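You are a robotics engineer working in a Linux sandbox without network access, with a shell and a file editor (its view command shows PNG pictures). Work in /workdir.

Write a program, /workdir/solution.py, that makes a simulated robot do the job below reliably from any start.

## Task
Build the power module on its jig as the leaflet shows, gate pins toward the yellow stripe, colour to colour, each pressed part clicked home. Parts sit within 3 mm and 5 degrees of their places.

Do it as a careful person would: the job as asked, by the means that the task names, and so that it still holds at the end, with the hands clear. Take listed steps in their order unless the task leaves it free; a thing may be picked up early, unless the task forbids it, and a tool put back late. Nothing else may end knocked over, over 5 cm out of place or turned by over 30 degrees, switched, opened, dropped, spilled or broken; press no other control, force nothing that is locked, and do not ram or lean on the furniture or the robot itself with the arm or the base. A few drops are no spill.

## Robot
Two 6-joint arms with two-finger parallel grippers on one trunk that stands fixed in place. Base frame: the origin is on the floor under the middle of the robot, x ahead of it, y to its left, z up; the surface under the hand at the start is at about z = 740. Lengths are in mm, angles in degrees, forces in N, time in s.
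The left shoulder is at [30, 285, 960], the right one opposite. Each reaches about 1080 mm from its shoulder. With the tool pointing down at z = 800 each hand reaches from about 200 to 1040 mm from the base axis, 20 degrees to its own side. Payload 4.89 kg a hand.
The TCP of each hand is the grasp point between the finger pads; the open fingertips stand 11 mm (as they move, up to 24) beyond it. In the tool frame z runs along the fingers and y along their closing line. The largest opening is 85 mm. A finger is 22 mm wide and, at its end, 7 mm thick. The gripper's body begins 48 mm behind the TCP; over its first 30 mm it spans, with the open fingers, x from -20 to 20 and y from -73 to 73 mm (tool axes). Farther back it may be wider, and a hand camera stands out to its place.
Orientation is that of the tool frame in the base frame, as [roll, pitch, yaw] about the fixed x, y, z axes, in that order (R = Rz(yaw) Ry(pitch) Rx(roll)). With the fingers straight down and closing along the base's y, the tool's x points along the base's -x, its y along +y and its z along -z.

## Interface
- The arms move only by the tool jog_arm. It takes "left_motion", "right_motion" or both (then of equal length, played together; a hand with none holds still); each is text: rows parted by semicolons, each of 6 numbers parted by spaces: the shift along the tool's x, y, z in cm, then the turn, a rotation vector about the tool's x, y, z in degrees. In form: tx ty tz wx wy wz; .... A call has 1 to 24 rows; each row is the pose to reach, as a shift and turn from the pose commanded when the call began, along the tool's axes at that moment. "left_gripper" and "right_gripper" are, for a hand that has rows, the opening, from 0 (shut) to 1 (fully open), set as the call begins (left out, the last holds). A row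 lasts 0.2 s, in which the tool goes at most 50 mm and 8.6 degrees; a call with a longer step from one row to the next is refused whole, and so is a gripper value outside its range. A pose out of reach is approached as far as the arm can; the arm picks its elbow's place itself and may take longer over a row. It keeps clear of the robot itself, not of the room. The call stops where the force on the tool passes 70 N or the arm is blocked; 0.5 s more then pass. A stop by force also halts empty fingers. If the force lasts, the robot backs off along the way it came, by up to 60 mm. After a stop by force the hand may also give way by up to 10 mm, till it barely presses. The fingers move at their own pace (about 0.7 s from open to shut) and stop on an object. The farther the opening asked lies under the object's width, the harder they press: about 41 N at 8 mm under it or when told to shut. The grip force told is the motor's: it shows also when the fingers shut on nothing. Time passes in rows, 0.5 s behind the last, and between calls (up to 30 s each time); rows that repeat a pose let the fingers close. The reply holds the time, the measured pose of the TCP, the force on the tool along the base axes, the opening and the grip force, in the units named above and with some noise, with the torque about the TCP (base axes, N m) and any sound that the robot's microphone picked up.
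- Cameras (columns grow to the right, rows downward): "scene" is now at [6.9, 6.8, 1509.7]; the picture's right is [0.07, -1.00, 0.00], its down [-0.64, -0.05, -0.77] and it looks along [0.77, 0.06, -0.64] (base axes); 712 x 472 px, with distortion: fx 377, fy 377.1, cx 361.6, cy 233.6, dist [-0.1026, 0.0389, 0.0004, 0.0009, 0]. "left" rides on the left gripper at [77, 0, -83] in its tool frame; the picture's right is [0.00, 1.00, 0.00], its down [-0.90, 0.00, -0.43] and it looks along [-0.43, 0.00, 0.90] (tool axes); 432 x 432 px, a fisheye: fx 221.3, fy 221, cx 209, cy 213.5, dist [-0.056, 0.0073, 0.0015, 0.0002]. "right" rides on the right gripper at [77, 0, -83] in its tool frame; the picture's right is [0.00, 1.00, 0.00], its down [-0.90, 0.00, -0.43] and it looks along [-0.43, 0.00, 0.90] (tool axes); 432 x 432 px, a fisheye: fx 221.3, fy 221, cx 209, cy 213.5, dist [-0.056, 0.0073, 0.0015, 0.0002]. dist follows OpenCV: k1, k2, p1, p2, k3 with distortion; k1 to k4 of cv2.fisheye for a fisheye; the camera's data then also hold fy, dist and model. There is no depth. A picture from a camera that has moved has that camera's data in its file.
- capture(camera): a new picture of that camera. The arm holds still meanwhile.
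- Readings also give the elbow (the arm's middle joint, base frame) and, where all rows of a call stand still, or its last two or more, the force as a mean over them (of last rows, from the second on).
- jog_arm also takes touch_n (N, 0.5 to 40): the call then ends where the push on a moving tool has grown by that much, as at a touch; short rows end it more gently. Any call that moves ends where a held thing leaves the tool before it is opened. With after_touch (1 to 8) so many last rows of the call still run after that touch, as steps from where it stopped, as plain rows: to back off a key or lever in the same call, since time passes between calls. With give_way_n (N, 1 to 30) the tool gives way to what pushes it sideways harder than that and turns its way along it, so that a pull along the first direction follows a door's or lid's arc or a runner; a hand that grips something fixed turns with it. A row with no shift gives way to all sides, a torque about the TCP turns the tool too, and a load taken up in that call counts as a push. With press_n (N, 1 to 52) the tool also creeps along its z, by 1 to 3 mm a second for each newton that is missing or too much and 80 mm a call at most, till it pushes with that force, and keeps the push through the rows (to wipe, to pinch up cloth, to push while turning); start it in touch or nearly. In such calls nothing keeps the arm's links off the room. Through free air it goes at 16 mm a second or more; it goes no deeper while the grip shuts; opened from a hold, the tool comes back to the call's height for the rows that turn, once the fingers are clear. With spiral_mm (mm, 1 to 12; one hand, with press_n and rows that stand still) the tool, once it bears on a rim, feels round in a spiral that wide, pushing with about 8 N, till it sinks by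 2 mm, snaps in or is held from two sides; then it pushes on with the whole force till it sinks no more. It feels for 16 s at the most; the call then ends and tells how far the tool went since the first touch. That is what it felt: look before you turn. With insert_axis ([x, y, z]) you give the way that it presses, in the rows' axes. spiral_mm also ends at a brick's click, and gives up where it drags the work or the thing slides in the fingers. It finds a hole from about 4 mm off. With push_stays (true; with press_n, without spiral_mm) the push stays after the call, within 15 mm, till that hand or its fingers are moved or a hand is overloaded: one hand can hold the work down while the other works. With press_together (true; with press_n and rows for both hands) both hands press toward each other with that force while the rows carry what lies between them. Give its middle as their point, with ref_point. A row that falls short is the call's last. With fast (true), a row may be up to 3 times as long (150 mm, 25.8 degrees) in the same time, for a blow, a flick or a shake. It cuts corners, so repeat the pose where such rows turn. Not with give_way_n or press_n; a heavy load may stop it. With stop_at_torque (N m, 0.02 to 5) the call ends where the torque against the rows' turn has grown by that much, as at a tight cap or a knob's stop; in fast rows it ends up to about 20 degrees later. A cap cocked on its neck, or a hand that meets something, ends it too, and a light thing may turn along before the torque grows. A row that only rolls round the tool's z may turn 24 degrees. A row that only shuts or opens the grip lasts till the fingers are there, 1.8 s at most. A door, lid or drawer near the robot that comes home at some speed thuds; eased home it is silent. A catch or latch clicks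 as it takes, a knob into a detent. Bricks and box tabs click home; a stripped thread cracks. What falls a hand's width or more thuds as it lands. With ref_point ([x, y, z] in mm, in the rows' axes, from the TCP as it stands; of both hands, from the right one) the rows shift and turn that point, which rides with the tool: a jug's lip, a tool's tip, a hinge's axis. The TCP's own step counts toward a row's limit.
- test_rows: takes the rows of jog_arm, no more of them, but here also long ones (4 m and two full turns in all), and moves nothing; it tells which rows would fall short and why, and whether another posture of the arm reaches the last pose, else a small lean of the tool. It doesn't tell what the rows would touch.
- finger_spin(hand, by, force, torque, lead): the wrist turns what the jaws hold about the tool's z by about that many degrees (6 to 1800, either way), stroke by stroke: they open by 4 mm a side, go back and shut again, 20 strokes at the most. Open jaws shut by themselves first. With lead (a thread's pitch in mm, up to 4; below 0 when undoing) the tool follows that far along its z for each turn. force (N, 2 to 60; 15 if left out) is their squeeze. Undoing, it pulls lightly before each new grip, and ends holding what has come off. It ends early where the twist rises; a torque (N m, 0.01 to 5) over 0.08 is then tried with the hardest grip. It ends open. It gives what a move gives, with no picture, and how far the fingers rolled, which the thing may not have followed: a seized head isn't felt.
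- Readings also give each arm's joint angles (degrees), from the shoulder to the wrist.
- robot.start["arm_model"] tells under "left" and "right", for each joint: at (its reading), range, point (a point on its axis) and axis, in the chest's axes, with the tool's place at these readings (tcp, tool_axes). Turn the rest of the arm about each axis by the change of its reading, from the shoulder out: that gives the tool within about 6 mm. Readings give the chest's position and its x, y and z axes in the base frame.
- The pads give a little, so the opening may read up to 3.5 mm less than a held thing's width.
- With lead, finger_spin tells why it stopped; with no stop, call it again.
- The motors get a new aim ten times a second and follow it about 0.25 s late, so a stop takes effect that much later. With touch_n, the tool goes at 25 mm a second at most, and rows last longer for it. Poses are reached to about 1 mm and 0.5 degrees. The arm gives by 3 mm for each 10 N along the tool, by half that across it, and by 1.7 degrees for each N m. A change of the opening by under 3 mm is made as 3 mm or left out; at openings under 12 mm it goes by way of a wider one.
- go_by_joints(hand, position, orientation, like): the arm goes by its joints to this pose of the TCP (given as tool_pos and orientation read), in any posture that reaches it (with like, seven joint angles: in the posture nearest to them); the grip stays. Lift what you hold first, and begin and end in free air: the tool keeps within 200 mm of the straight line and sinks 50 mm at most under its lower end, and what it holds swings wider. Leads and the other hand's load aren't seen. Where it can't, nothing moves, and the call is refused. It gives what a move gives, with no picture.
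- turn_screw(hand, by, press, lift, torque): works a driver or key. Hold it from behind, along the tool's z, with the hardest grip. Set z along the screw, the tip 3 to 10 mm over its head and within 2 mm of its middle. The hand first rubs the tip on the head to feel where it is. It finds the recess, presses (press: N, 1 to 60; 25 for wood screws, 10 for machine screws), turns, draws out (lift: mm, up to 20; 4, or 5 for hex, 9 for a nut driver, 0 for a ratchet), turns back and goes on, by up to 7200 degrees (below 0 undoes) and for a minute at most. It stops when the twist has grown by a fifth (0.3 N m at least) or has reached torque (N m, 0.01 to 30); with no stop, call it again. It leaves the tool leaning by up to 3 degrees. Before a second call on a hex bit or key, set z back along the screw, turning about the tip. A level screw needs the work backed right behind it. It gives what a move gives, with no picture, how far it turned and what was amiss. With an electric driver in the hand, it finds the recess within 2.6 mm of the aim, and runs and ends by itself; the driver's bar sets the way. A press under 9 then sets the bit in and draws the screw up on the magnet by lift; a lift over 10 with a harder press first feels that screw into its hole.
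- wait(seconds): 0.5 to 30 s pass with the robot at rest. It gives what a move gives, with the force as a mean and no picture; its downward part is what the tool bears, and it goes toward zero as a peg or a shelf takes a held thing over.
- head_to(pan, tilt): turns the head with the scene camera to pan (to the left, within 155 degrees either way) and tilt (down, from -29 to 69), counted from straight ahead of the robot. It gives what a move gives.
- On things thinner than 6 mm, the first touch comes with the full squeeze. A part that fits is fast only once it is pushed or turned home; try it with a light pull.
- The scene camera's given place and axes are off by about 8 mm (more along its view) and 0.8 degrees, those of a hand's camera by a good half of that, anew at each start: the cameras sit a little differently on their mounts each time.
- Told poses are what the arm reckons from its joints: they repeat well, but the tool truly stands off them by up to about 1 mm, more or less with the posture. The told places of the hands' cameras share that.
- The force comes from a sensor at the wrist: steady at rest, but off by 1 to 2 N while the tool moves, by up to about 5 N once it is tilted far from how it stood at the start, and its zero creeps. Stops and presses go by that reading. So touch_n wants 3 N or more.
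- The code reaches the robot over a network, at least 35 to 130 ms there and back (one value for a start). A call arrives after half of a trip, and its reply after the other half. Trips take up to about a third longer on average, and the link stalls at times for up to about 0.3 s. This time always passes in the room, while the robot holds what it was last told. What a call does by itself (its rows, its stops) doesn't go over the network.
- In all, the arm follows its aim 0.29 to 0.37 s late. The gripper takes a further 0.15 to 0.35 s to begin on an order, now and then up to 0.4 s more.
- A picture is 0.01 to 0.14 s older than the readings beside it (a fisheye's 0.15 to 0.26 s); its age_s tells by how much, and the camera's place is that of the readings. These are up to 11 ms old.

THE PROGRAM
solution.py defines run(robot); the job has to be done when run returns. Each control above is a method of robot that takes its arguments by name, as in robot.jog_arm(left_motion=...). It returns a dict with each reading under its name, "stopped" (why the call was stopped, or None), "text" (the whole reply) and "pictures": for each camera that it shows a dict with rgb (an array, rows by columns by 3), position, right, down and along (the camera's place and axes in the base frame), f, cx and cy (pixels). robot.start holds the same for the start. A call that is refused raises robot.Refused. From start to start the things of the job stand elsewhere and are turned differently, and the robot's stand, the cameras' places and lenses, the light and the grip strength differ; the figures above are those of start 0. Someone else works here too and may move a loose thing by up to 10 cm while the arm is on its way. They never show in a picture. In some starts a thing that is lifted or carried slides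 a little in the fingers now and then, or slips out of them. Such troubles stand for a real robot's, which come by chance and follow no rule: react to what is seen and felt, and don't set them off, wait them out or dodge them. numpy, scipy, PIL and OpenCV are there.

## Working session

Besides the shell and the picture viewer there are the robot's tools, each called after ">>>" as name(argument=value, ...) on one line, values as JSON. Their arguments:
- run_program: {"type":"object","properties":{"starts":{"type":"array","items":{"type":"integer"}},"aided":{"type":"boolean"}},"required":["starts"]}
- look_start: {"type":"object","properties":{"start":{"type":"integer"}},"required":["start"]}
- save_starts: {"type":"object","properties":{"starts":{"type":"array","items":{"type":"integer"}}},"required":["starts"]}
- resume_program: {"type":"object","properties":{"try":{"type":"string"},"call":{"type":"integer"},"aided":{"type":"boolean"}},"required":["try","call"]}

Start 0 reads:
time: 0.0
left_tool_pos: [531.8, 176.3, 1016.4]
left_orientation: [-180.0, 0.0, -180.0]
left_force: [0.0, 0.0, 0.0]
left_moment: [0.0, 0.0, 0.0]
left_opening: 85.1
left_finger_force: 0.1
left_joint angles: [12.7, 5.7, 0.0, 102.8, 108.5, 89.9, 12.7]
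left_elbow: [100.0, 403.9, 1382.9]
right_tool_pos: [627.7, -397.2, 1099.1]
right_orientation: [-179.9, 0.0, 180.0]
right_force: [0.0, 0.0, 0.0]
right_moment: [0.0, 0.0, 0.0]
right_opening: 85.1
right_finger_force: 0.1
right_joint angles: [-11.3, 8.4, 0.0, 87.3, 95.8, 90.1, -11.3]
right_elbow: [122.0, -425.0, 1379.9]
chest position: [0.1, -0.0, 959.9]
chest axes: [[1.0, -0.0002, 0.0], [0.0002, 1.0, 0.0], [0.0, 0.0, 1.0]]
head pan, tilt: [4.2, 39.9]
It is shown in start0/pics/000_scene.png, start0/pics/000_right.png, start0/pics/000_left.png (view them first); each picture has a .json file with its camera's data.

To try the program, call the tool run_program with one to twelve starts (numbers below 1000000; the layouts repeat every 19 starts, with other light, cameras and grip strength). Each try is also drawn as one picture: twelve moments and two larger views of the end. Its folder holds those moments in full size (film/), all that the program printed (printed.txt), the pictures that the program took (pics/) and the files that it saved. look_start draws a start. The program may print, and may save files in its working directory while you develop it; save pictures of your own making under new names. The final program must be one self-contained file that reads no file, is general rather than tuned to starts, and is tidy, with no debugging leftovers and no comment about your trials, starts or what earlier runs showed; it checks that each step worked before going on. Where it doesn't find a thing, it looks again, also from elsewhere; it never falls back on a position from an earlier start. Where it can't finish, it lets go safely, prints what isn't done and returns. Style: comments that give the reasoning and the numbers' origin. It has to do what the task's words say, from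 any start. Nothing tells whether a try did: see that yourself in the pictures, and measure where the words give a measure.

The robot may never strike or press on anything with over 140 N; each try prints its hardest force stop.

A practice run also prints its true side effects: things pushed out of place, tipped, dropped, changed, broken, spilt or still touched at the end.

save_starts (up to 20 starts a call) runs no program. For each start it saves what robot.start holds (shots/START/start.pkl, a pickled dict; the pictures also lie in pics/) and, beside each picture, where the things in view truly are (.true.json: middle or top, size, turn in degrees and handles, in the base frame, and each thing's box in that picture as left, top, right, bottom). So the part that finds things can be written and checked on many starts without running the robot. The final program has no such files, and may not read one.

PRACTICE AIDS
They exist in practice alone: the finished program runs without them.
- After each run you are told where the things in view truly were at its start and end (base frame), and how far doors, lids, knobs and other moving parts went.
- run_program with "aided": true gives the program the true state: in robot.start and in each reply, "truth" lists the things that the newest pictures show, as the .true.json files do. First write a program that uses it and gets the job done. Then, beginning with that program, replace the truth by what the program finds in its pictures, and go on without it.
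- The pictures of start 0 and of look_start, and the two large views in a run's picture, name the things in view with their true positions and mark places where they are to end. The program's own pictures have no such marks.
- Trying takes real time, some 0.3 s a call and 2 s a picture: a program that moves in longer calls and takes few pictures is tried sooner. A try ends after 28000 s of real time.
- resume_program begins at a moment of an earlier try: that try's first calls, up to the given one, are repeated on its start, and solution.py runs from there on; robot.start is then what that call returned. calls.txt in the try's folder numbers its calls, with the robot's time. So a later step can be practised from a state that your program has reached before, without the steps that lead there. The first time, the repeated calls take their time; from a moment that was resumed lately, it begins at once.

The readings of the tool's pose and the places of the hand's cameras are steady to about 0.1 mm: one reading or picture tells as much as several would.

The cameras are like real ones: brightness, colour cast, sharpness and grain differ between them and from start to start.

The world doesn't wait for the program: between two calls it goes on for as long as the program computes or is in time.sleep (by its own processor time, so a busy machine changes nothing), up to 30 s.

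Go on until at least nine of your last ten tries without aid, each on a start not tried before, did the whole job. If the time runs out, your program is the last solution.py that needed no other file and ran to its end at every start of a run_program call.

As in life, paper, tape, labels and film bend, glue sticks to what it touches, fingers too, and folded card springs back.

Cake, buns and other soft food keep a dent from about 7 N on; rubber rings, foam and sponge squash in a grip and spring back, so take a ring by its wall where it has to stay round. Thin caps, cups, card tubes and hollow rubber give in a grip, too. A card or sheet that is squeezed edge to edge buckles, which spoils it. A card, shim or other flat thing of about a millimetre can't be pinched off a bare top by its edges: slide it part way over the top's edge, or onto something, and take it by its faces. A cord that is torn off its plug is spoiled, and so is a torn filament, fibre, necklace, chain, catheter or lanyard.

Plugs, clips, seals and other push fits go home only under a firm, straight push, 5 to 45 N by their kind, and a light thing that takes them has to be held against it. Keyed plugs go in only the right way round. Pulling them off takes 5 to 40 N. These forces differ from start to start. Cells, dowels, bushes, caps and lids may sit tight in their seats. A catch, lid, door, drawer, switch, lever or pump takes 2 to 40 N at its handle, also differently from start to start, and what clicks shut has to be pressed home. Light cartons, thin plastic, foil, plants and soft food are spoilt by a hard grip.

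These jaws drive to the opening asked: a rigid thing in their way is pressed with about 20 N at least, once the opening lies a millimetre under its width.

```bash
cd /workdir; ls -laR . | head -50; cat start0/pics/*.json; nproc; python3 -c "import cv2, scipy, numpy; print(cv2.__version__, scipy.__version__, numpy.__version__)"; pip list 2>/dev/null
```

```text
.:
total 16
drwxr-xr-x  4 agent agent 4096 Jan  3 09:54 .
drwxr-xr-x 22 root  root  4096 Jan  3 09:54 ..
drwxr-xr-x  2 agent agent 4096 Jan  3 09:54 pics
drwxr-xr-x  3 agent agent 4096 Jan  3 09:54 start0

./pics:
total 8
drwxr-xr-x 2 agent agent 4096 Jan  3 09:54 .
drwxr-xr-x 4 agent agent 4096 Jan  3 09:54 ..

./start0:
total 12
drwxr-xr-x 3 agent agent 4096 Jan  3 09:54 .
drwxr-xr-x 4 agent agent 4096 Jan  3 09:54 ..
drwxr-xr-x 2 agent agent 4096 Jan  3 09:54 pics

./start0/pics:
total 1056
drwxr-xr-x 2 agent agent   4096 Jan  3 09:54 .
drwxr-xr-x 3 agent agent   4096 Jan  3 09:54 ..
-rw-r--r-- 1 agent agent    270 Jan  1  1970 000_left.json
-rw-r--r-- 1 agent agent 294097 Jan  1  1970 000_left.png
-rw-r--r-- 1 agent agent    270 Jan  1  1970 000_right.json
-rw-r--r-- 1 agent agent 248943 Jan  1  1970 000_right.png
-rw-r--r-- 1 agent agent    270 Jan  1  1970 000_scene.json
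-rw-r--r-- 1 agent agent 513984 Jan  1  1970 000_scene.png
{"position": [454.7, 175.6, 1098.5], "right": [0.0007, 1.0, -0.0013], "down": [0.9032, -0.0001, 0.4291], "along": [0.4291, -0.0015, -0.9032], "f": 221.3, "cx": 209.0, "cy": 213.5, "fy": 221.0, "dist": [-0.056, 0.0073, 0.0015, 0.0002], "model": "fisheye", "age_s": 0.228}{"position": [550.0, -396.6, 1181.7], "right": [0.0004, 1.0, -0.0018], "down": [0.9029, 0.0005, 0.4301], "along": [0.4301, -0.0019, -0.9029], "f": 221.3, "cx": 209.0, "cy": 213.5, "fy": 221.0, "dist": [-0.056, 0.0073, 0.0015, 0.0002], "model": "fisheye", "age_s": 0.184}{"position": [6.9, 6.8, 1509.7], "right": [0.0725, -0.9974, 0.0], "down": [-0.6394, -0.0465, -0.7674], "along": [0.7654, 0.0556, -0.6411], "f": 377.0, "cx": 361.6, "cy": 233.6, "fy": 377.1, "dist": [-0.1026, 0.0389, 0.0004, 0.0009, 0], "model": "radial", "age_s": 0.019}2
4.12.0 1.16.1 2.3.5
```

View /workdir/start0/pics/000_scene.png

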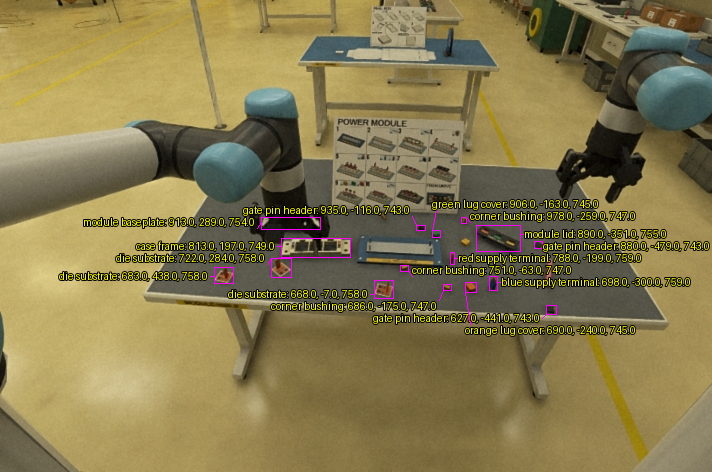

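View /workdir/start0/pics/000_right.png

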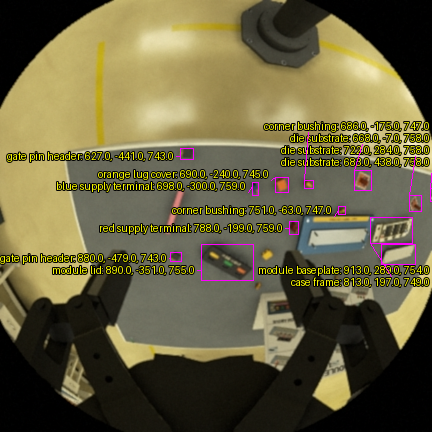

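View /workdir/start0/pics/000_left.png

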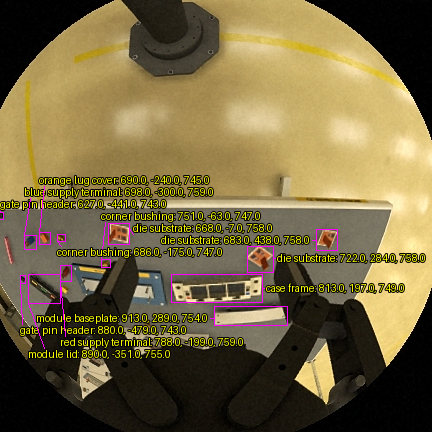

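>>> save_starts(starts=[0,1,2,3,4,5,6,7,8,9,10,11,12,13,14,15,16,17,18])

```text
shots/0: start.pkl, pics/000_scene.true.json, pics/000_right.true.json, pics/000_left.true.json
shots/1: start.pkl, pics/000_scene.true.json, pics/000_right.true.json, pics/000_left.true.json
shots/2: start.pkl, pics/000_scene.true.json, pics/000_right.true.json, pics/000_left.true.json
shots/3: start.pkl, pics/000_scene.true.json, pics/000_right.true.json, pics/000_left.true.json
shots/4: start.pkl, pics/000_scene.true.json, pics/000_right.true.json, pics/000_left.true.json
shots/5: start.pkl, pics/000_scene.true.json, pics/000_right.true.json, pics/000_left.true.json
shots/6: start.pkl, pics/000_scene.true.json, pics/000_right.true.json, pics/000_left.true.json
shots/7: start.pkl, pics/000_scene.true.json, pics/000_right.true.json, pics/000_left.true.json
shots/8: start.pkl, pics/000_scene.true.json, pics/000_right.true.json, pics/000_left.true.json
shots/9: start.pkl, pics/000_scene.true.json, pics/000_right.true.json, pics/000_left.true.json
shots/10: start.pkl, pics/000_scene.true.json, pics/000_right.true.json, pics/000_left.true.json
shots/11: start.pkl, pics/000_scene.true.json, pics/000_right.true.json, pics/000_left.true.json
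shots/12: start.pkl, pics/000_scene.true.json, pics/000_right.true.json, pics/000_left.true.json
shots/13: start.pkl, pics/000_scene.true.json, pics/000_right.true.json, pics/000_left.true.json
shots/14: start.pkl, pics/000_scene.true.json, pics/000_right.true.json, pics/000_left.true.json
shots/15: start.pkl, pics/000_scene.true.json, pics/000_right.true.json, pics/000_left.true.json
shots/16: start.pkl, pics/000_scene.true.json, pics/000_right.true.json, pics/000_left.true.json
shots/17: start.pkl, pics/000_scene.true.json, pics/000_right.true.json, pics/000_left.true.json
shots/18: start.pkl, pics/000_scene.true.json, pics/000_right.true.json, pics/000_left.true.json
```

>>> look_start(start=1)

```text
time: 0.0
left_tool_pos: [569.2, 342.0, 989.6]
left_orientation: [180.0, 0.0, 180.0]
left_force: [0.0, 0.0, 0.0]
left_moment: [0.0, 0.0, 0.0]
left_opening: 85.1
left_finger_force: 0.1
left_joint angles: [-6.4, 4.9, 0.0, 107.9, 112.8, 90.0, -6.4]
left_elbow: [96.9, 417.2, 1383.1]
right_tool_pos: [604.0, -222.2, 1071.9]
right_orientation: [180.0, 0.0, 180.0]
right_force: [0.0, 0.0, 0.0]
right_moment: [0.0, 0.0, 0.0]
right_opening: 85.1
right_finger_force: 0.0
right_joint angles: [6.6, 10.4, 0.0, 89.0, 99.4, 90.0, 6.6]
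right_elbow: [135.1, -404.0, 1377.9]
chest position: [-0.1, 0.1, 960.1]
chest axes: [[1.0, -0.0002, 0.0], [0.0002, 1.0, 0.0], [0.0, 0.0, 1.0]]
head pan, tilt: [2.5, 44.5]
pictures: runs/002_start1/pics/000_scene.png, runs/002_start1/pics/000_right.png, runs/002_start1/pics/000_left.png
```

```bash
cd /workdir; ls shots/0 shots/0/pics; python3 -c "
import json
d=json.load(open('shots/0/pics/000_scene.true.json'))
print(type(d))
for t in (d if isinstance(d,list) else d.items()): print(t)
"
python3 -c "
import pickle
d=pickle.load(open('shots/0/start.pkl','rb'))
for k,v in d.items():
    if k!='pictures': print(k, repr(v))
for k,v in d['pictures'].items(): print(k,{a:(b if a!='rgb' else b.shape) for a,b in v.items()})
"
```

```text
shots/0:
pics
start.pkl

shots/0/pics:
000_left.json
000_left.png
000_left.true.json
000_right.json
000_right.png
000_right.true.json
000_scene.json
000_scene.png
000_scene.true.json
<class 'dict'>
('time_s', 0.0)
('things', [{'name': 'module baseplate', 'centre': [913.0, 289.0, 754.0], 'size': [194.0, 52.0, 5.0], 'yaw': -87.0, 'tilt': 0, 'foot_top_z': [752.0, 757.0], 'box': [261, 217, 320, 229]}, {'name': 'case frame', 'centre': [813.0, 197.0, 749.0], 'size': [201.0, 59.0, 18.0], 'yaw': 96.0, 'tilt': 0, 'foot_top_z': [740.0, 758.0], 'box': [281, 238, 350, 257]}, {'name': 'die substrate', 'centre': [683.0, 438.0, 758.0], 'size': [38.0, 42.0, 37.0], 'yaw': 170.0, 'tilt': 0, 'foot_top_z': [740.0, 777.0], 'box': [214, 267, 233, 283]}, {'name': 'die substrate', 'centre': [722.0, 284.0, 758.0], 'size': [38.0, 42.0, 37.0], 'yaw': -38.0, 'tilt': 0, 'foot_top_z': [740.0, 777.0], 'box': [271, 258, 291, 277]}, {'name': 'die substrate', 'centre': [668.0, -7.0, 758.0], 'size': [38.0, 42.0, 37.0], 'yaw': 166.0, 'tilt': 0, 'foot_top_z': [740.0, 777.0], 'box':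 [374, 280, 393, 298]}, {'name': 'corner bushing', 'centre': [751.0, -63.0, 747.0], 'size': [14.0, 13.0, 18.0], 'yaw': -153.0, 'tilt': 90, 'foot_top_z': [740.0, 753.0], 'box': [400, 265, 408, 271]}, {'name': 'corner bushing', 'centre': [686.0, -175.0, 747.0], 'size': [14.0, 13.0, 18.0], 'yaw': -27.0, 'tilt': 90, 'foot_top_z': [740.0, 753.0], 'box': [443, 284, 451, 290]}, {'name': 'corner bushing', 'centre': [978.0, -259.0, 747.0], 'size': [14.0, 13.0, 18.0], 'yaw': 71.0, 'tilt': 90, 'foot_top_z': [740.0, 753.0], 'box': [461, 217, 466, 223]}, {'name': 'gate pin header', 'centre': [935.0, -116.0, 743.0], 'size': [18.0, 7.0, 26.0], 'yaw': 177.0, 'tilt': 90, 'foot_top_z': [740.0, 747.0], 'box': [416, 225, 425, 230]}, {'name': 'gate pin header', 'centre': [627.0, -441.0, 743.0], 'size': [18.0, 7.0, 26.0], 'yaw': -7.0, 'tilt': 90, 'foot_top_z': [740.0, 747.0], 'box': [546, 305, 556, 314]}, {'name': 'gate pin header', 'centre': [880.0, -479.0, 743.0], 'size': [18.0, 7.0, 26.0], 'yaw': 52.0, 'tilt': 90, 'foot_top_z': [740.0, 747.0], 'box': [534, 241, 542, 248]}, {'name': 'red supply terminal', 'centre': [788.0, -199.0, 759.0], 'size': [8.0, 18.0, 38.0], 'yaw': -103.0, 'tilt': 0, 'foot_top_z': [740.0, 778.0], 'box': [450, 252, 454, 264]}, {'name': 'blue supply terminal', 'centre': [698.0, -300.0, 759.0], 'size': [8.0, 18.0, 38.0], 'yaw': -75.0, 'tilt': 0, 'foot_top_z': [740.0, 778.0], 'box': [489, 276, 497, 290]}, {'name': 'module lid', 'centre': [890.0, -351.0, 755.0], 'size': [125.0, 47.0, 6.0], 'yaw': -126.0, 'tilt': 0, 'foot_top_z': [752.0, 758.0], 'box': [476, 225, 520, 251]}, {'name': 'orange lug cover', 'centre': [690.0, -240.0, 745.0], 'size': [22.0, 11.0, 19.0], 'yaw': -156.0, 'tilt': 90, 'foot_top_z': [740.0, 751.0], 'box': [465, 282, 476, 292]}, {'name': 'green lug cover',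 'centre': [906.0, -163.0, 745.0], 'size': [22.0, 11.0, 19.0], 'yaw': 105.0, 'tilt': 90, 'foot_top_z': [740.0, 751.0], 'box': [432, 230, 440, 237]}])
stopped None
text 'time: 0.0\nleft_tool_pos: [531.8, 176.3, 1016.4]\nleft_orientation: [-180.0, 0.0, -180.0]\nleft_force: [0.0, 0.0, 0.0]\nleft_moment: [0.0, 0.0, 0.0]\nleft_opening: 85.1\nleft_finger_force: 0.1\nleft_joint angles: [12.7, 5.7, 0.0, 102.8, 108.5, 89.9, 12.7]\nleft_elbow: [100.0, 403.9, 1382.9]\nright_tool_pos: [627.7, -397.2, 1099.1]\nright_orientation: [-179.9, 0.0, 180.0]\nright_force: [0.0, 0.0, 0.0]\nright_moment: [0.0, 0.0, 0.0]\nright_opening: 85.1\nright_finger_force: 0.1\nright_joint angles: [-11.3, 8.4, 0.0, 87.3, 95.8, 90.1, -11.3]\nright_elbow: [122.0, -425.0, 1379.9]\nchest position: [0.1, -0.0, 959.9]\nchest axes: [[1.0, -0.0002, 0.0], [0.0002, 1.0, 0.0], [0.0, 0.0, 1.0]]\nhead pan, tilt: [4.2, 39.9]'
time 0.0
left_tool_pos [531.8, 176.3, 1016.4]
left_orientation [-180.0, 0.0, -180.0]
left_force [0.0, 0.0, 0.0]
left_moment [0.0, 0.0, 0.0]
left_opening 85.1
left_finger_force 0.1
left_joint angles [12.7, 5.7, 0.0, 102.8, 108.5, 89.9, 12.7]
left_elbow [100.0, 403.9, 1382.9]
right_tool_pos [627.7, -397.2, 1099.1]
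right_orientation [-179.9, 0.0, 180.0]
right_force [0.0, 0.0, 0.0]
right_moment [0.0, 0.0, 0.0]
right_opening 85.1
right_finger_force 0.1
right_joint angles [-11.3, 8.4, 0.0, 87.3, 95.8, 90.1, -11.3]
right_elbow [122.0, -425.0, 1379.9]
chest position [0.1, -0.0, 959.9]
chest axes [[1.0, -0.0002, 0.0], [0.0002, 1.0, 0.0], [0.0, 0.0, 1.0]]
head pan, tilt [4.2, 39.9]
arm_model {'left': {'at': [12.68, 5.7, 0.0, 102.81, 108.5, 89.95, 12.67], 'range': [[-170.0, 170.0], [-95.0, 112.0], [0.0, 0.0], [2.0, 164.0], [-66.0, 273.0], [-170.0, 170.0], [-175.0, 175.0]], 'point': [[60.0, 420.0, 0.0], [29.7, 285.4, 0.0], [29.7, 285.4, 0.0], [99.7, 403.9, 422.9], [462.3, 322.3, 298.5], [434.4, 198.4, 298.5], [532.0, 176.4, 198.5]], 'axis': [[0.0, 0.0, -1.0], [0.2195, 0.9756, 0.0], [0.0, 0.0, 0.0], [0.2195, 0.9756, 0.0], [-0.2195, -0.9756, 0.0], [0.9756, -0.2195, -0.0002], [0.0003, 0.0008, 1.0]], 'slides': [False, False, False, False, False, False, False], 'tcp': [531.9, 176.2, 56.4], 'tool_axes': [[-1.0, 0.0002, 0.0003], [0.0002, 1.0, -0.0008], [-0.0003, -0.0008, -1.0]]}, 'right': {'at': [-11.31, 8.43, 0.0, 87.34, 95.81, 90.06, -11.33], 'range': [[-170.0, 170.0], [-95.0, 112.0], [0.0, 0.0], [2.0, 164.0], [-66.0, 273.0], [-170.0, 170.0], [-175.0, 175.0]], 'point': [[60.0, -420.0, 0.0], [87.1, -284.7, 0.0], [87.1, -284.7, 0.0], [122.5, -425.4, 420.4], [504.9, -501.8, 381.0], [529.8, -377.3, 381.0], [628.0, -397.0, 281.1]], 'axis': [[0.0, 0.0, 1.0], [0.196, 0.9806, 0.0], [0.0, 0.0, 0.0], [0.196, 0.9806, 0.0], [-0.196, -0.9806, 0.0], [-0.9806, 0.196, -0.0007], [0.0005, -0.0011, -1.0]], 'slides': [False, False, False, False, False, False, False], 'tcp': [628.0, -397.2, 139.0], 'tool_axes': [[-1.0, -0.0004, -0.0005], [-0.0004, 1.0, -0.0011], [0.0005, -0.0011, -1.0]]}}
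scene {'position': array([   6.9,    6.8, 1509.7]), 'right': array([ 0.0725, -0.9974,  0.    ]), 'down': array([-0.6394, -0.0465, -0.7674]), 'along': array([ 0.7654,  0.0556, -0.6411]), 'f': 377.0, 'cx': 361.6, 'cy': 233.6, 'fy': 377.1, 'dist': array([-0.1026,  0.0389,  0.0004,  0.0009,  0.    ]), 'model': 'radial', 'age_s': 0.019, 'rgb': (472, 712, 3)}
right {'position': array([ 550. , -396.6, 1181.7]), 'right': array([ 4.0e-04,  1.0e+00, -1.8e-03]), 'down': array([9.029e-01, 5.000e-04, 4.301e-01]), 'along': array([ 0.4301, -0.0019, -0.9029]), 'f': 221.3, 'cx': 209.0, 'cy': 213.5, 'fy': 221.0, 'dist': array([-0.056 ,  0.0073,  0.0015,  0.0002]), 'model': 'fisheye', 'age_s': 0.184, 'rgb': (432, 432, 3)}
left {'position': array([ 454.7,  175.6, 1098.5]), 'right': array([ 7.0e-04,  1.0e+00, -1.3e-03]), 'down': array([ 9.032e-01, -1.000e-04,  4.291e-01]), 'along': array([ 0.4291, -0.0015, -0.9032]), 'f': 221.3, 'cx': 209.0, 'cy': 213.5, 'fy': 221.0, 'dist': array([-0.056 ,  0.0073,  0.0015,  0.0002]), 'model': 'fisheye', 'age_s': 0.228, 'rgb': (432, 432, 3)}
```

View /workdir/runs/002_start1/pics/000_scene.png

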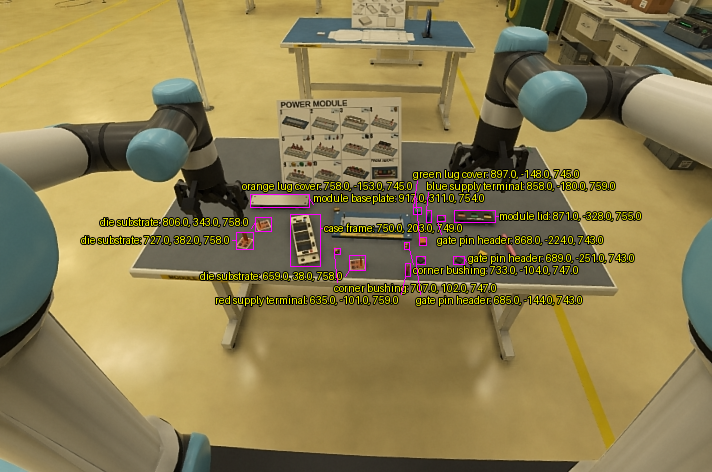

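```bash
cd /workdir; python3 -c "
import json,collections
for s in range(19):
    seen={}
    for c in ['scene','left','right']:
        d=json.load(open(f'shots/{s}/pics/000_{c}.true.json'))
        for k in d:
            if k not in ('time_s','things'): print(k,d[k])
        for t in d['things']:
            seen[(t['name'],tuple(t['centre']))]=t
    print('--',s,len(seen))
    print('; '.join(f\"{t['name'][:14]} {[int(v) for v in t['centre']]} y{int(t['yaw'])} t{t['tilt']}\"+''.join(f' {k}={t[k]}' for k in t if k not in ('name','centre','size','yaw','tilt','foot_top_z','box')) for k,t in sorted(seen.items())))
" | cut -c1-1100
python3 -c "
from PIL import Image
im=Image.open('shots/0/pics/000_scene.png').crop((200,110,600,330)).resize((1600,880),Image.LANCZOS); im.save('/tmp/a.png')"
```

```text
-- 0 16
blue supply te [698, -300, 759] y-75 t0; case frame [813, 197, 749] y96 t0; corner bushing [686, -175, 747] y-27 t90; corner bushing [751, -63, 747] y-153 t90; corner bushing [978, -259, 747] y71 t90; die substrate [668, -7, 758] y166 t0; die substrate [683, 438, 758] y170 t0; die substrate [722, 284, 758] y-38 t0; gate pin heade [627, -441, 743] y-7 t90; gate pin heade [880, -479, 743] y52 t90; gate pin heade [935, -116, 743] y177 t90; green lug cove [906, -163, 745] y105 t90; module basepla [913, 289, 754] y-87 t0; module lid [890, -351, 755] y-126 t0; orange lug cov [690, -240, 745] y-156 t90; red supply ter [788, -199, 759] y-103 t0
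-- 1 16
blue supply te [858, -180, 759] y-115 t0; case frame [750, 203, 749] y17 t0; corner bushing [707, 102, 747] y-56 t90; corner bushing [733, -104, 747] y78 t90; corner bushing [960, 107, 747] y72 t90; die substrate [659, 38, 758] y-171 t0; die substrate [727, 382, 758] y-105 t0; die substrate [806, 343, 758] y29 t0; gate pin heade [685, -144, 743] y42 t90; gate pin heade [689, -251, 743] y149 t90; gate pin heade [868, -224, 743] y13 t90; green lug cove [897, -148, 745] y14 t90; module basepla [917, 311, 754] y-88 t0; module lid [871, -328, 755] y-91 t0; orange lug cov [758, -153, 745] y6 t90; red supply ter [635, -101, 759] y-104 t0
-- 2 16
blue supply te [666, -203, 759] y-109 t0; case frame [807, 311, 749] y84 t0; corner bushing [678, 290, 747] y-63 t90; corner bushing [707, -56, 747] y149 t90; corner bushing [742, -154, 747] y-112 t90; corner bushing [747, -47, 747] y94 t90; die substrate [689, 22, 758] y97 t0; die substrate [703, 429, 758] y-159 t0; die substrate [744, 160, 758] y-17 t0; gate pin heade [713, -309, 743] y79 t90; gate pin heade [822, -328, 743] y47 t90; gate pin heade [869, -497, 743] y-51 t90; module basepla [944, 327, 754] y-119 t0; module lid [916, -257, 755] y-102 t0; orange lug cov [650, -413, 745] y136 t90; red supply ter [798, -133, 759] y-94 t0
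-- 3 16
blue supply te [887, -150, 759] y-92 t0; case frame [728, 331, 749] y101 t0; corner bushing [624, 215, 747] y168 t90; corner bushing [723, -124, 747] y-98 t90; corner bushing [824, 266, 747] y-93 t90; corner bushing [904, -61, 747] y123 t90; die substrate [649, 489, 758] y151 t0; die substrate [735, 180, 758] y1 t0; die substrate [938, 144, 758] y-152 t0; gate pin heade [789, -120, 743] y128 t90; gate pin heade [947, 27, 743] y150 t90; gate pin heade [964, -62, 743] y175 t90; module basepla [917, 354, 754] y-89 t0; module lid [943, -193, 755] y-97 t0; orange lug cov [664, -215, 745] y66 t90; red supply ter [861, -119, 759] y-128 t0
-- 4 16
blue supply te [762, -301, 759] y-76 t0; case frame [776, 243, 749] y-64 t0; corner bushing [656, 80, 747] y61 t90; corner bushing [757, -134, 747] y-12 t90; corner bushing [873, 119, 747] y84 t90; corner bushing [889, 11, 747] y62 t90; die substrate [654, 203, 758] y173 t0; die substrate [682, -105, 758] y-44 t0; die substrate [739, 417, 758] y170 t0; gate pin heade [658, -470, 743] y27 t90; gate pin heade [744, -92, 743] y168 t90; gate pin heade [770, -261, 743] y85 t90; module basepla [903, 242, 754] y-96 t0; module lid [937, -335, 755] y-66 t0; orange lug cov [931, -475, 745] y97 t90; red supply ter [842, -247, 759] y-116 t0
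-- 5 16
blue supply te [667, -130, 759] y-88 t0; case frame [787, 311, 749] y-96 t0; corner bushing [631, 95, 747] y44 t90; corner bushing [697, 306, 747] y-144 t90; corner bushing [835, 180, 747] y115 t90; corner bushing [914, 90, 747] y-46 t90; die substrate [689, -80, 758] y78 t0; die substrate [735, 487, 758] y-86 t0; die substrate [810, 479, 758] y173 t0; gate pin heade [704, -234, 743] y79 t90; gate pin heade [941, -242, 743] y-71 t90; gate pin heade [941, 30, 743] y147 t90; module basepla [873, 336, 754] y-88 t0; module lid [863, -282, 755] y-85 t0; orange lug cov [845, -130, 745] y-38 t90; red supply ter [749, -99, 759] y-129 t0
-- 6 16
blue supply te [779, -59, 759] y-62 t0; case frame [800, 390, 749] y-90 t0; corner bushing [678, -7, 747] y-113 t90; corner bushing [680, -178, 747] y-24 t90; corner bushing [738, 300, 747] y148 t90; corner bushing [743, 39, 747] y13 t90; die substrate [651, 354, 758] y13 t0; die substrate [773, 554, 758] y138 t0; die substrate [929, 127, 758] y-76 t0; gate pin heade [694, -101, 743] y146 t90; gate pin heade [726, 189, 743] y-88 t90; gate pin heade [738, -253, 743] y150 t90; module basepla [901, 368, 754] y-107 t0; module lid [909, -65, 755] y-95 t0; orange lug cov [844, -88, 745] y-71 t90; red supply ter [789, -114, 759] y-114 t0
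-- 7 16
blue supply te [851, -199, 759] y-126 t0; case frame [780, 362, 749] y81 t0; corner bushing [675, -229, 747] y35 t90; corner bushing [699, -18, 747] y111 t90; corner bushing [752, 185, 747] y68 t90; corner bushing [946, 19, 747] y-102 t90; die substrate [647, 469, 758] y-175 t0; die substrate [915, 75, 758] y-5 t0; die substrate [941, 180, 758] y-65 t0; gate pin heade [703, 103, 743] y129 t90; gate pin heade [851, -122, 743] y-73 t90; gate pin heade [856, -277, 743] y56 t90; module basepla [943, 335, 754] y-92 t0; module lid [957, -199, 755] y-121 t0; orange lug cov [894, -64, 745] y-25 t90; red supply ter [694, -100, 759] y-117 t0
-- 8 16
blue supply te [772, -162, 759] y-65 t0; case frame [824, 410, 749] y-93 t0; corner bushing [715, 264, 747] y164 t90; corner bushing [732, 138, 747] y166 t90; corner bushing [879, -49, 747] y142 t90; corner bushing [954, 22, 747] y-168 t90; die substrate [716, 568, 758] y134 t0; die substrate [740, 488, 758] y-48 t0; die substrate [787, 219, 758] y-7 t0; gate pin heade [759, 15, 743] y-60 t90; gate pin heade [779, -110, 743] y92 t90; gate pin heade [832, -142, 743] y61 t90; module basepla [915, 438, 754] y-91 t0; module lid [907, -202, 755] y-87 t0; orange lug cov [726, -157, 745] y49 t90; red supply ter [823, -93, 759] y-82 t0
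-- 9 16
blue supply te [800, -79, 759] y-74 t0; case frame [760, 313, 749] y-80 t0; corner bushing [639, 9, 747] y89 t90; corner bushing [652, 404, 747] y89 t90; corner bushing [699, -38, 747] y131 t90; corner bushing [861, 222, 747] y-105 t90; die substrate [669, 277, 758] y15 t0; die substrate [734, 82, 758] y14 t0; die substrate [930, 521, 758] y-161 t0; gate pin heade [660, 194, 743] y51 t90; gate pin heade [703, 24, 743] y-92 t90; gate pin heade [1045, -216, 743] y-7 t90; module basepla [928, 373, 754] y-61 t0; module lid [926, -215, 755] y-92 t0; orange lug cov [862, -155, 745] y-162 t90; red supply ter [660, -113, 759] y-78 t0
-- 10 16
blue supply te [879, -162, 759] y-112 t0; case frame [858, 353, 749] y-84 t0; corner bushing [676, 257, 747] y178 t90; corner bushing [751, 103, 747] y49 t90; corner bushing [798, 105, 747] y36 t90; corner bushing [831, -290, 747] y33 t90; die substrate [687, 439, 758] y47 t0; die substrate [697, 368, 758] y-115 t0; die substrate [740, 254, 758] y2 t0; gate pin heade [786, 9, 743] y62 t90; gate pin heade [948, -419, 743] y169 t90; gate pin heade [961, 102, 743] y-75 t90; module basepla [957, 349, 754] y-97 t0; module lid [1007, -254, 755] y-101 t0; orange lug cov [936, -166, 745] y-20 t90; red supply ter [940, -95, 759] y-78 t0
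-- 11 16
blue supply te [762, -184, 759] y-89 t0; case frame [785, 228, 749] y-89 t0; corner bushing [737, -59, 747] y153 t90; corner bushing [744, -10, 747] y-47 t90; corner bushing [840, -302, 747] y-95 t90; corner bushing [928, -129, 747] y171 t90; die substrate [682, 82, 758] y39 t0; die substrate [686, 251, 758] y142 t0; die substrate [879, 456, 758] y78 t0; gate pin heade [682, -403, 743] y-22 t90; gate pin heade [769, -247, 743] y-39 t90; gate pin heade [817, -233, 743] y-143 t90; module basepla [902, 272, 754] y-106 t0; module lid [907, -295, 755] y-107 t0; orange lug cov [990, -249, 745] y2 t90; red supply ter [736, -120, 759] y-90 t0
-- 12 16
blue supply te [792, -61, 759] y-84 t0; case frame [842, 417, 749] y-90 t0; corner bushing [681, 473, 747] y-101 t90; corner bushing [704, -140, 747] y-173 t90; corner bushing [729, 326, 747] y130 t90; die substrate [751, 403, 758] y114 t0; die substrate [776, 248, 758] y-127 t0; die substrate [914, 563, 758] y136 t0; gate pin heade [665, -30, 743] y102 t90; gate pin heade [722, -238, 743] y138 t90; gate pin heade [839, -188, 743] y-6 t90; green lug cove [803, -97, 745] y97 t90; module basepla [971, 393, 754] y-103 t0; module lid [982, -152, 755] y-76 t0; orange lug cov [849, -262, 745] y62 t90; red supply ter [880, -62, 759] y-71 t0
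-- 13 16
blue supply te [750, -160, 759] y-64 t0; case frame [818, 365, 749] y-94 t0; corner bushing [729, 46, 747] y62 t90; corner bushing [909, -142, 747] y45 t90; corner bushing [959, 41, 747] y31 t90; die substrate [695, 365, 758] y167 t0; die substrate [715, 202, 758] y-105 t0; die substrate [732, 125, 758] y-85 t0; gate pin heade [782, -92, 743] y-49 t90; gate pin heade [861, -102, 743] y33 t90; gate pin heade [977, -88, 743] y35 t90; green lug cove [963, -2, 745] y57 t90; module basepla [918, 299, 754] y-99 t0; module lid [867, -232, 755] y-50 t0; orange lug cov [659, -1, 745] y107 t90; red supply ter [710, -168, 759] y-54 t0
-- 14 16
blue supply te [867, -248, 759] y-120 t0; case frame [794, 334, 749] y-88 t0; corner bushing [653, 183, 747] y-162 t90; corner bushing [665, 94, 747] y-111 t90; corner bushing [739, 145, 747] y61 t90; corner bushing [933, 171, 747] y-38 t90; die substrate [692, 312, 758] y32 t0; die substrate [697, 235, 758] y86 t0; die substrate [727, -17, 758] y123 t0; gate pin heade [766, -448, 743] y109 t90; gate pin heade [835, -358, 743] y59 t90; gate pin heade [863, -213, 743] y-87 t90; module basepla [917, 386, 754] y-76 t0; module lid [939, -233, 755] y-89 t0; orange lug cov [961, -140, 745] y79 t90; red supply ter [751, -166, 759] y-126 t0
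-- 15 16
blue supply te [665, -247, 759] y-123 t0; case frame [802, 231, 749] y45 t0; corner bushing [683, -383, 747] y-162 t90; corner bushing [704, 63, 747] y59 t90; corner bushing [789, 90, 747] y128 t90; corner bushing [906, -208, 747] y142 t90; die substrate [659, 190, 758] y78 t0; die substrate [714, 391, 758] y-31 t0; die substrate [895, 52, 758] y0 t0; gate pin heade [633, -337, 743] y-21 t90; gate pin heade [662, -198, 743] y123 t90; gate pin heade [743, -88, 743] y-38 t90; module basepla [935, 269, 754] y-90 t0; module lid [837, -348, 755] y-111 t0; orange lug cov [743, -431, 745] y137 t90; red supply ter [890, -133, 759] y-117 t0
-- 16 16
blue supply te [738, -60, 759] y-74 t0; case frame [811, 402, 749] y90 t0; corner bushing [680, -27, 747] y-118 t90; corner bushing [690, 266, 747] y79 t90; die substrate [657, 424, 758] y-173 t0; die substrate [715, 325, 758] y36 t0; die substrate [729, 604, 758] y17 t0; gate pin heade [771, -195, 743] y155 t90; gate pin heade [894, -255, 743] y69 t90; gate pin heade [946, -4, 743] y-77 t90; green lug cove [708, -344, 745] y-62 t90; module basepla [922, 350, 754] y-77 t0; module lid [924, -128, 755] y-94 t0; orange lug cov [925, 130, 745] y47 t90; red supply ter [658, 31, 759] y-99 t0; yellow lug cov [867, -41, 745] y180 t90
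-- 17 16
blue supply te [760, -79, 759] y-79 t0; case frame [828, 377, 749] y87 t0; corner bushing [657, 145, 747] y-116 t90; corner bushing [753, 50, 747] y-160 t90; corner bushing [850, -157, 747] y-87 t90; corner bushing [929, -320, 747] y-12 t90; die substrate [671, 447, 758] y104 t0; die substrate [712, 116, 758] y167 t0; die substrate [928, 64, 758] y15 t0; gate pin heade [723, -154, 743] y-50 t90; gate pin heade [783, -305, 743] y13 t90; gate pin heade [966, -4, 743] y7 t90; module basepla [930, 376, 754] y-88 t0; module lid [998, -205, 755] y-73 t0; orange lug cov [678, 13, 745] y-78 t90; red supply ter [814, -103, 759] y-121 t0
-- 18 16
blue supply te [825, -79, 759] y-70 t0; case frame [884, 387, 749] y-88 t0; corner bushing [712, 32, 747] y126 t90; corner bushing [778, 85, 747] y-110 t90; corner bushing [811, 416, 747] y12 t90; die substrate [728, 275, 758] y-126 t0; die substrate [731, 198, 758] y140 t0; die substrate [822, 227, 758] y166 t0; gate pin heade [736, 104, 743] y-51 t90; gate pin heade [767, -222, 743] y93 t90; gate pin heade [810, -236, 743] y177 t90; green lug cove [703, -310, 745] y64 t90; module basepla [982, 324, 754] y-80 t0; module lid [894, -188, 755] y-84 t0; orange lug cov [799, -292, 745] y-71 t90; red supply ter [724, -100, 759] y-54 t0
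```

View /tmp/a.png

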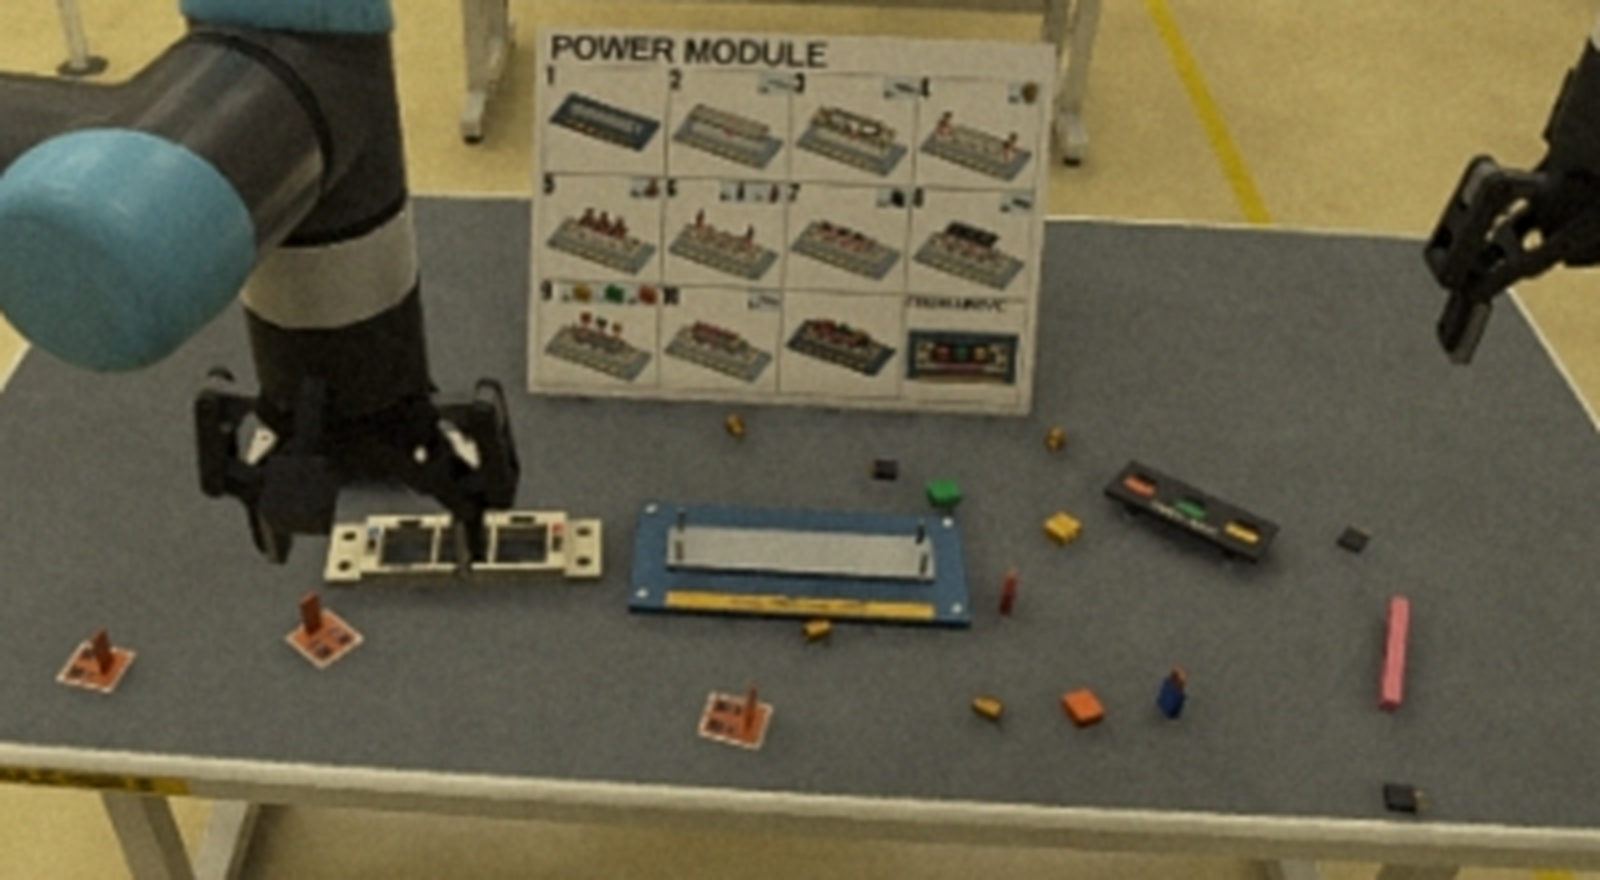

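```bash
mkdir -p /workdir/dev; cd /workdir; cat > dev/base.py <<'EOF'
import math, json, pickle
import numpy as np, cv2
from scipy.spatial.transform import Rotation as Rot

def unit(v):
    v=np.asarray(v,float); return v/np.linalg.norm(v)
def Rz(a): return Rot.from_euler('z',a,degrees=True).as_matrix()
def Ry(a): return Rot.from_euler('y',a,degrees=True).as_matrix()
def Rx(a): return Rot.from_euler('x',a,degrees=True).as_matrix()
DOWN=np.diag([-1.,1.,-1.])
class Cam:
    def __init__(s,p):
        s.rgb=p.get('rgb'); s.pos=np.array(p['position'],float)
        R=np.array([p['right'],p['down'],p['along']],float).T
        u,_,vt=np.linalg.svd(R); s.R=u@vt
        s.K=np.array([[p['f'],0,p['cx']],[0,p.get('fy',p['f']),p['cy']],[0,0,1.]])
        s.D=np.array(p['dist'],float); s.fish=p['model']=='fisheye'
    def project(s,P):
        P=np.asarray(P,float); q=(P.reshape(-1,3)-s.pos)@s.R
        if s.fish:
            r=np.hypot(q[:,0],q[:,1]); th=np.arctan2(r,q[:,2]); t2=th*th
            k=s.D; d=th*(1+t2*(k[0]+t2*(k[1]+t2*(k[2]+t2*k[3]))))/np.maximum(r,1e-9)
            x,y=q[:,0]*d,q[:,1]*d
        else:
            a,b=q[:,0]/q[:,2],q[:,1]/q[:,2]; r2=a*a+b*b; k=s.D
            d=1+r2*(k[0]+r2*(k[1]+r2*k[4]))
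            x=a*d+2*k[2]*a*b+k[3]*(r2+2*a*a); y=b*d+k[2]*(r2+2*b*b)+2*k[3]*a*b
        return np.stack([x*s.K[0,0]+s.K[0,2],y*s.K[1,1]+s.K[1,2]],-1).reshape(P.shape[:-1]+(2,))
    def ray(s,uv):
        uv=np.asarray(uv,float); p=uv.reshape(-1,1,2)
        n=(cv2.fisheye.undistortPoints(p,s.K,s.D) if s.fish else cv2.undistortPoints(p,s.K,s.D)).reshape(-1,2)
        d=np.c_[n,np.ones(len(n))]@s.R.T
        return (d/np.linalg.norm(d,axis=1,keepdims=True)).reshape(uv.shape[:-1]+(3,))
    def on_plane(s,uv,z):
        d=s.ray(uv); return s.pos+d*((z-s.pos[2])/d[...,2:3])
class Arm:
    def __init__(s,robot,side):
        s.robot,s.side=robot,side; s.read(robot.start); s.cp,s.cR=s.p.copy(),s.R.copy()
    def read(s,r):
        s.last=r; s.p=np.array(r[s.side+'_tool_pos'],float); s.R=Rot.from_euler('xyz',r[s.side+'_orientation'],degrees=True).as_matrix()
        s.F=np.array(r[s.side+'_force']); s.opening=r[s.side+'_opening']
    def row(s,p,R):
        return ' '.join('%.3f'%v for v in np.r_[s.cR.T@(p-s.cp)/10,Rot.from_matrix(s.cR.T@R).as_rotvec(degrees=True)])
    def go(s,p,R=None,grip=None,step=45,hold=0,**kw):
        p=np.array(p,float); R=s.cR if R is None else R
        rv=Rot.from_matrix(s.cR.T@R).as_rotvec(degrees=True)
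        n=max(1,int(math.ceil(max(np.linalg.norm(p-s.cp)/step,np.linalg.norm(rv)/8))))
        poses=[(s.cp+(p-s.cp)*i/n,s.cR@Rot.from_rotvec(rv*i/n,degrees=True).as_matrix()) for i in range(1,n+1)]+[(p,R)]*hold
        while poses:
            part,poses=poses[:24],poses[24:]
            a={s.side+'_motion':'; '.join(s.row(*q) for q in part)}
            if grip is not None: a[s.side+'_gripper']=grip/85
            r=s.robot.jog_arm(**a,**kw); s.read(r)
            if r['stopped']:
                print('STOPPED',r['stopped']); s.cp,s.cR=s.p.copy(),s.R.copy(); break
            s.cp,s.cR=part[-1][0].copy(),part[-1][1].copy()
        return r
CAM_P=np.array([77.,0,-83]); CAM_A=unit([-0.43,0,0.903])
def look_pose(target,dist,R):
    return np.array(target)-R@(CAM_P+CAM_A*dist)
EOF
cat > /tmp/t.py <<'EOF'
import sys; sys.path.insert(0,'dev')
from base import *
d=pickle.load(open('shots/0/start.pkl','rb')); c=Cam(d['pictures']['scene'])
print(c.on_plane([[332,208],[457,213]],740))
for z in (850,900,950,1000): print(z,c.on_plane([[334,117],[464,121]],z))
print(c.on_plane([[357,262],[442,266],[440,237],[360,236]],745))
print(c.on_plane([[548,273],[144,298],[668,322],[555,168]],740))
EOF
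python3 /tmp/t.py
```

```text
[[1056.586824    186.10590404  740.        ]
 [1059.53082405 -244.79270325  740.        ]]
850 [[1585.02536357  243.60816338  850.        ]
 [1589.8315451  -325.14379291  850.        ]]
900 [[1465.41604391  225.65999274  900.        ]
 [1469.8579552  -299.9851001   900.        ]]
950 [[1345.80672426  207.7118221   950.        ]
 [1349.8843653  -274.82640729  950.        ]]
1000 [[1226.1974046   189.76365147 1000.        ]
 [1229.91077541 -249.66771448 1000.        ]]
[[ 790.64317619   77.14665987  745.        ]
 [ 791.48585045 -168.43541476  745.        ]
 [ 921.13831832 -173.75092791  745.        ]
 [ 907.77649263   77.29949658  745.        ]]
[[ 787.88412092 -476.62623651  740.        ]
 [ 610.29668818  645.19887554  740.        ]
 [ 626.56104832 -746.252158    740.        ]
 [1409.59247711 -698.70698246  740.        ]]
```

```bash
cd /workdir; cat > dev/ex1.py <<'EOF'
def run(robot):
    L,Rr=Arm(robot,'left'),Arm(robot,'right')
    b=np.array([1057.,0,740]); up=unit([143,0,272])
    R=Ry(-37)@DOWN
    L.go([600,450,1000]); Rr.go([600,-450,1050])
    r=robot.head_to(pan=0,tilt=38); print(r['text']); print(r['pictures'].keys())
    robot.capture(camera='scene')
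    for arm,ys in ((L,(130,25)),(Rr,(-185,-80))):
        first=True
        for y in ys:
            for h in ((225,140,60) if first else (60,140,225)):
                t=b+up*h+[0,y,0]
                p=look_pose(t,165,R)
                if first and h==225: arm.go(p+[-100,0,50],R)
                r=arm.go(p,R); print(arm.side,y,h,p.round(),arm.p,list(r['pictures']))
                r=robot.capture(camera=arm.side)
            first=False
        print(r['text'])
        arm.go(arm.cp+[-150,0,50],R)
        arm.go([600,450*np.sign(ys[0]),1000],DOWN)
EOF
cat dev/base.py dev/ex1.py > solution.py
```

```text
(no output)
```

>>> run_program(starts=[0], aided=true)

```text
start 0: the program ran to its end; ended at 39 s after 34 calls; force stops 0; side effects: none; picture: runs/003_start0/film.png
truly, at the start (base frame, mm): module baseplate middle [913.0, 289.0, 754.0], turned -87.0 degrees; case frame middle [813.0, 197.0, 749.0], turned 96.0 degrees; die substrate middle [683.0, 438.0, 758.0], turned 170.0 degrees; die substrate middle [722.0, 284.0, 758.0], turned -38.0 degrees; die substrate middle [668.0, -7.0, 758.0], turned 166.0 degrees; corner bushing middle [751.0, -63.0, 747.0], turned -153.0 degrees; corner bushing middle [686.0, -175.0, 747.0], turned -27.0 degrees; corner bushing middle [978.0, -259.0, 747.0], turned 71.0 degrees; gate pin header middle [935.0, -116.0, 743.0], turned 177.0 degrees; gate pin header middle [627.0, -441.0, 743.0], turned -7.0 degrees; gate pin header middle [880.0, -479.0, 743.0], turned 52.0 degrees; red supply terminal middle [788.0, -199.0, 759.0], turned -103.0 degrees; blue supply terminal middle [698.0, -300.0, 759.0], turned -75.0 degrees; module lid middle [890.0, -351.0, 755.0], turned -126.0 degrees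; orange lug cover middle [690.0, -240.0, 745.0], turned -156.0 degrees; green lug cover middle [906.0, -163.0, 745.0], turned 105.0 degrees
truly, at the end (base frame, mm): module baseplate middle [913.0, 289.0, 754.0], turned -87.0 degrees; case frame middle [813.0, 197.0, 749.0], turned 96.0 degrees; die substrate middle [683.0, 438.0, 758.0], turned 170.0 degrees; die substrate middle [722.0, 284.0, 758.0], turned -38.0 degrees; die substrate middle [668.0, -7.0, 758.0], turned 166.0 degrees; corner bushing middle [751.0, -63.0, 747.0], turned -153.0 degrees; corner bushing middle [686.0, -175.0, 747.0], turned -27.0 degrees; corner bushing middle [976.0, 0.0, 747.0], turned 111.0 degrees; corner bushing middle [978.0, -259.0, 747.0], turned 71.0 degrees; gate pin header middle [935.0, -116.0, 743.0], turned 177.0 degrees; gate pin header middle [627.0, -441.0, 743.0], turned -7.0 degrees; gate pin header middle [880.0, -479.0, 743.0], turned 52.0 degrees; red supply terminal middle [788.0, -199.0, 759.0], turned -103.0 degrees; blue supply terminal middle [698.0, -300.0, 759.0], turned -75.0 degrees; module lid middle [890.0, -351.0, 755.0], turned -126.0 degrees; orange lug cover middle [690.0, -240.0, 745.0], turned -156.0 degrees
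time: 4.4
left_tool_pos: [600.2, 450.2, 999.7]
left_orientation: [-179.9, 0.0, -180.0]
left_force: [0.2, -0.1, -0.5]
left_moment: [0.02, 0.03, -0.01]
left_opening: 85.1
left_finger_force: 0.0
left_joint angles: [-17.5, 7.8, 0.0, 103.0, 110.8, 89.9, -17.6]
left_elbow: [116.9, 430.9, 1381.0]
right_tool_pos: [600.6, -449.8, 1049.7]
right_orientation: [-179.9, 0.0, -180.0]
right_force: [-0.1, -0.2, -0.1]
right_moment: [0.03, -0.03, 0.0]
right_opening: 85.1
right_finger_force: 0.1
right_joint angles: [-17.5, 5.8, 0.0, 97.6, 103.5, 90.1, -17.5]
right_elbow: [103.0, -426.0, 1383.1]
chest position: [0.1, -0.0, 959.9]
chest axes: [[1.0, 0.0, 0.0], [0.0, 1.0, 0.0], [0.0, 0.0, 1.0]]
head pan, tilt: [0.0, 38.1]
dict_keys([])
left 130 225 [1127.  130.  995.] [1036.6  130.7 1038.6] []
left 130 140 [1087.  130.  920.] [996.7 130.2 964.4] []
left 130 60 [1050.  130.  849.] [959.6 130.3 893. ] []
left 25 60 [1050.   25.  849.] [959.5  24.7 892.7] []
left 25 140 [1087.   25.  920.] [997.   25.1 964. ] []
left 25 225 [1127.   25.  995.] [1007.1   26.   986.1] []
taken
right -185 225 [1127. -185.  995.] [1054.9 -185.  1032.3] []
right -185 140 [1087. -185.  920.] [1015.7 -184.4  957.8] []
right -185 60 [1050. -185.  849.] [ 979.5 -184.8  885. ] []
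right -80 60 [1050.  -80.  849.] [978.9 -79.7 884.3] []
right -80 140 [1087.  -80.  920.] [1015.9  -80.6  956.3] []
right -80 225 [1127.  -80.  995.] [1030.8  -80.   985.9] []
taken
```

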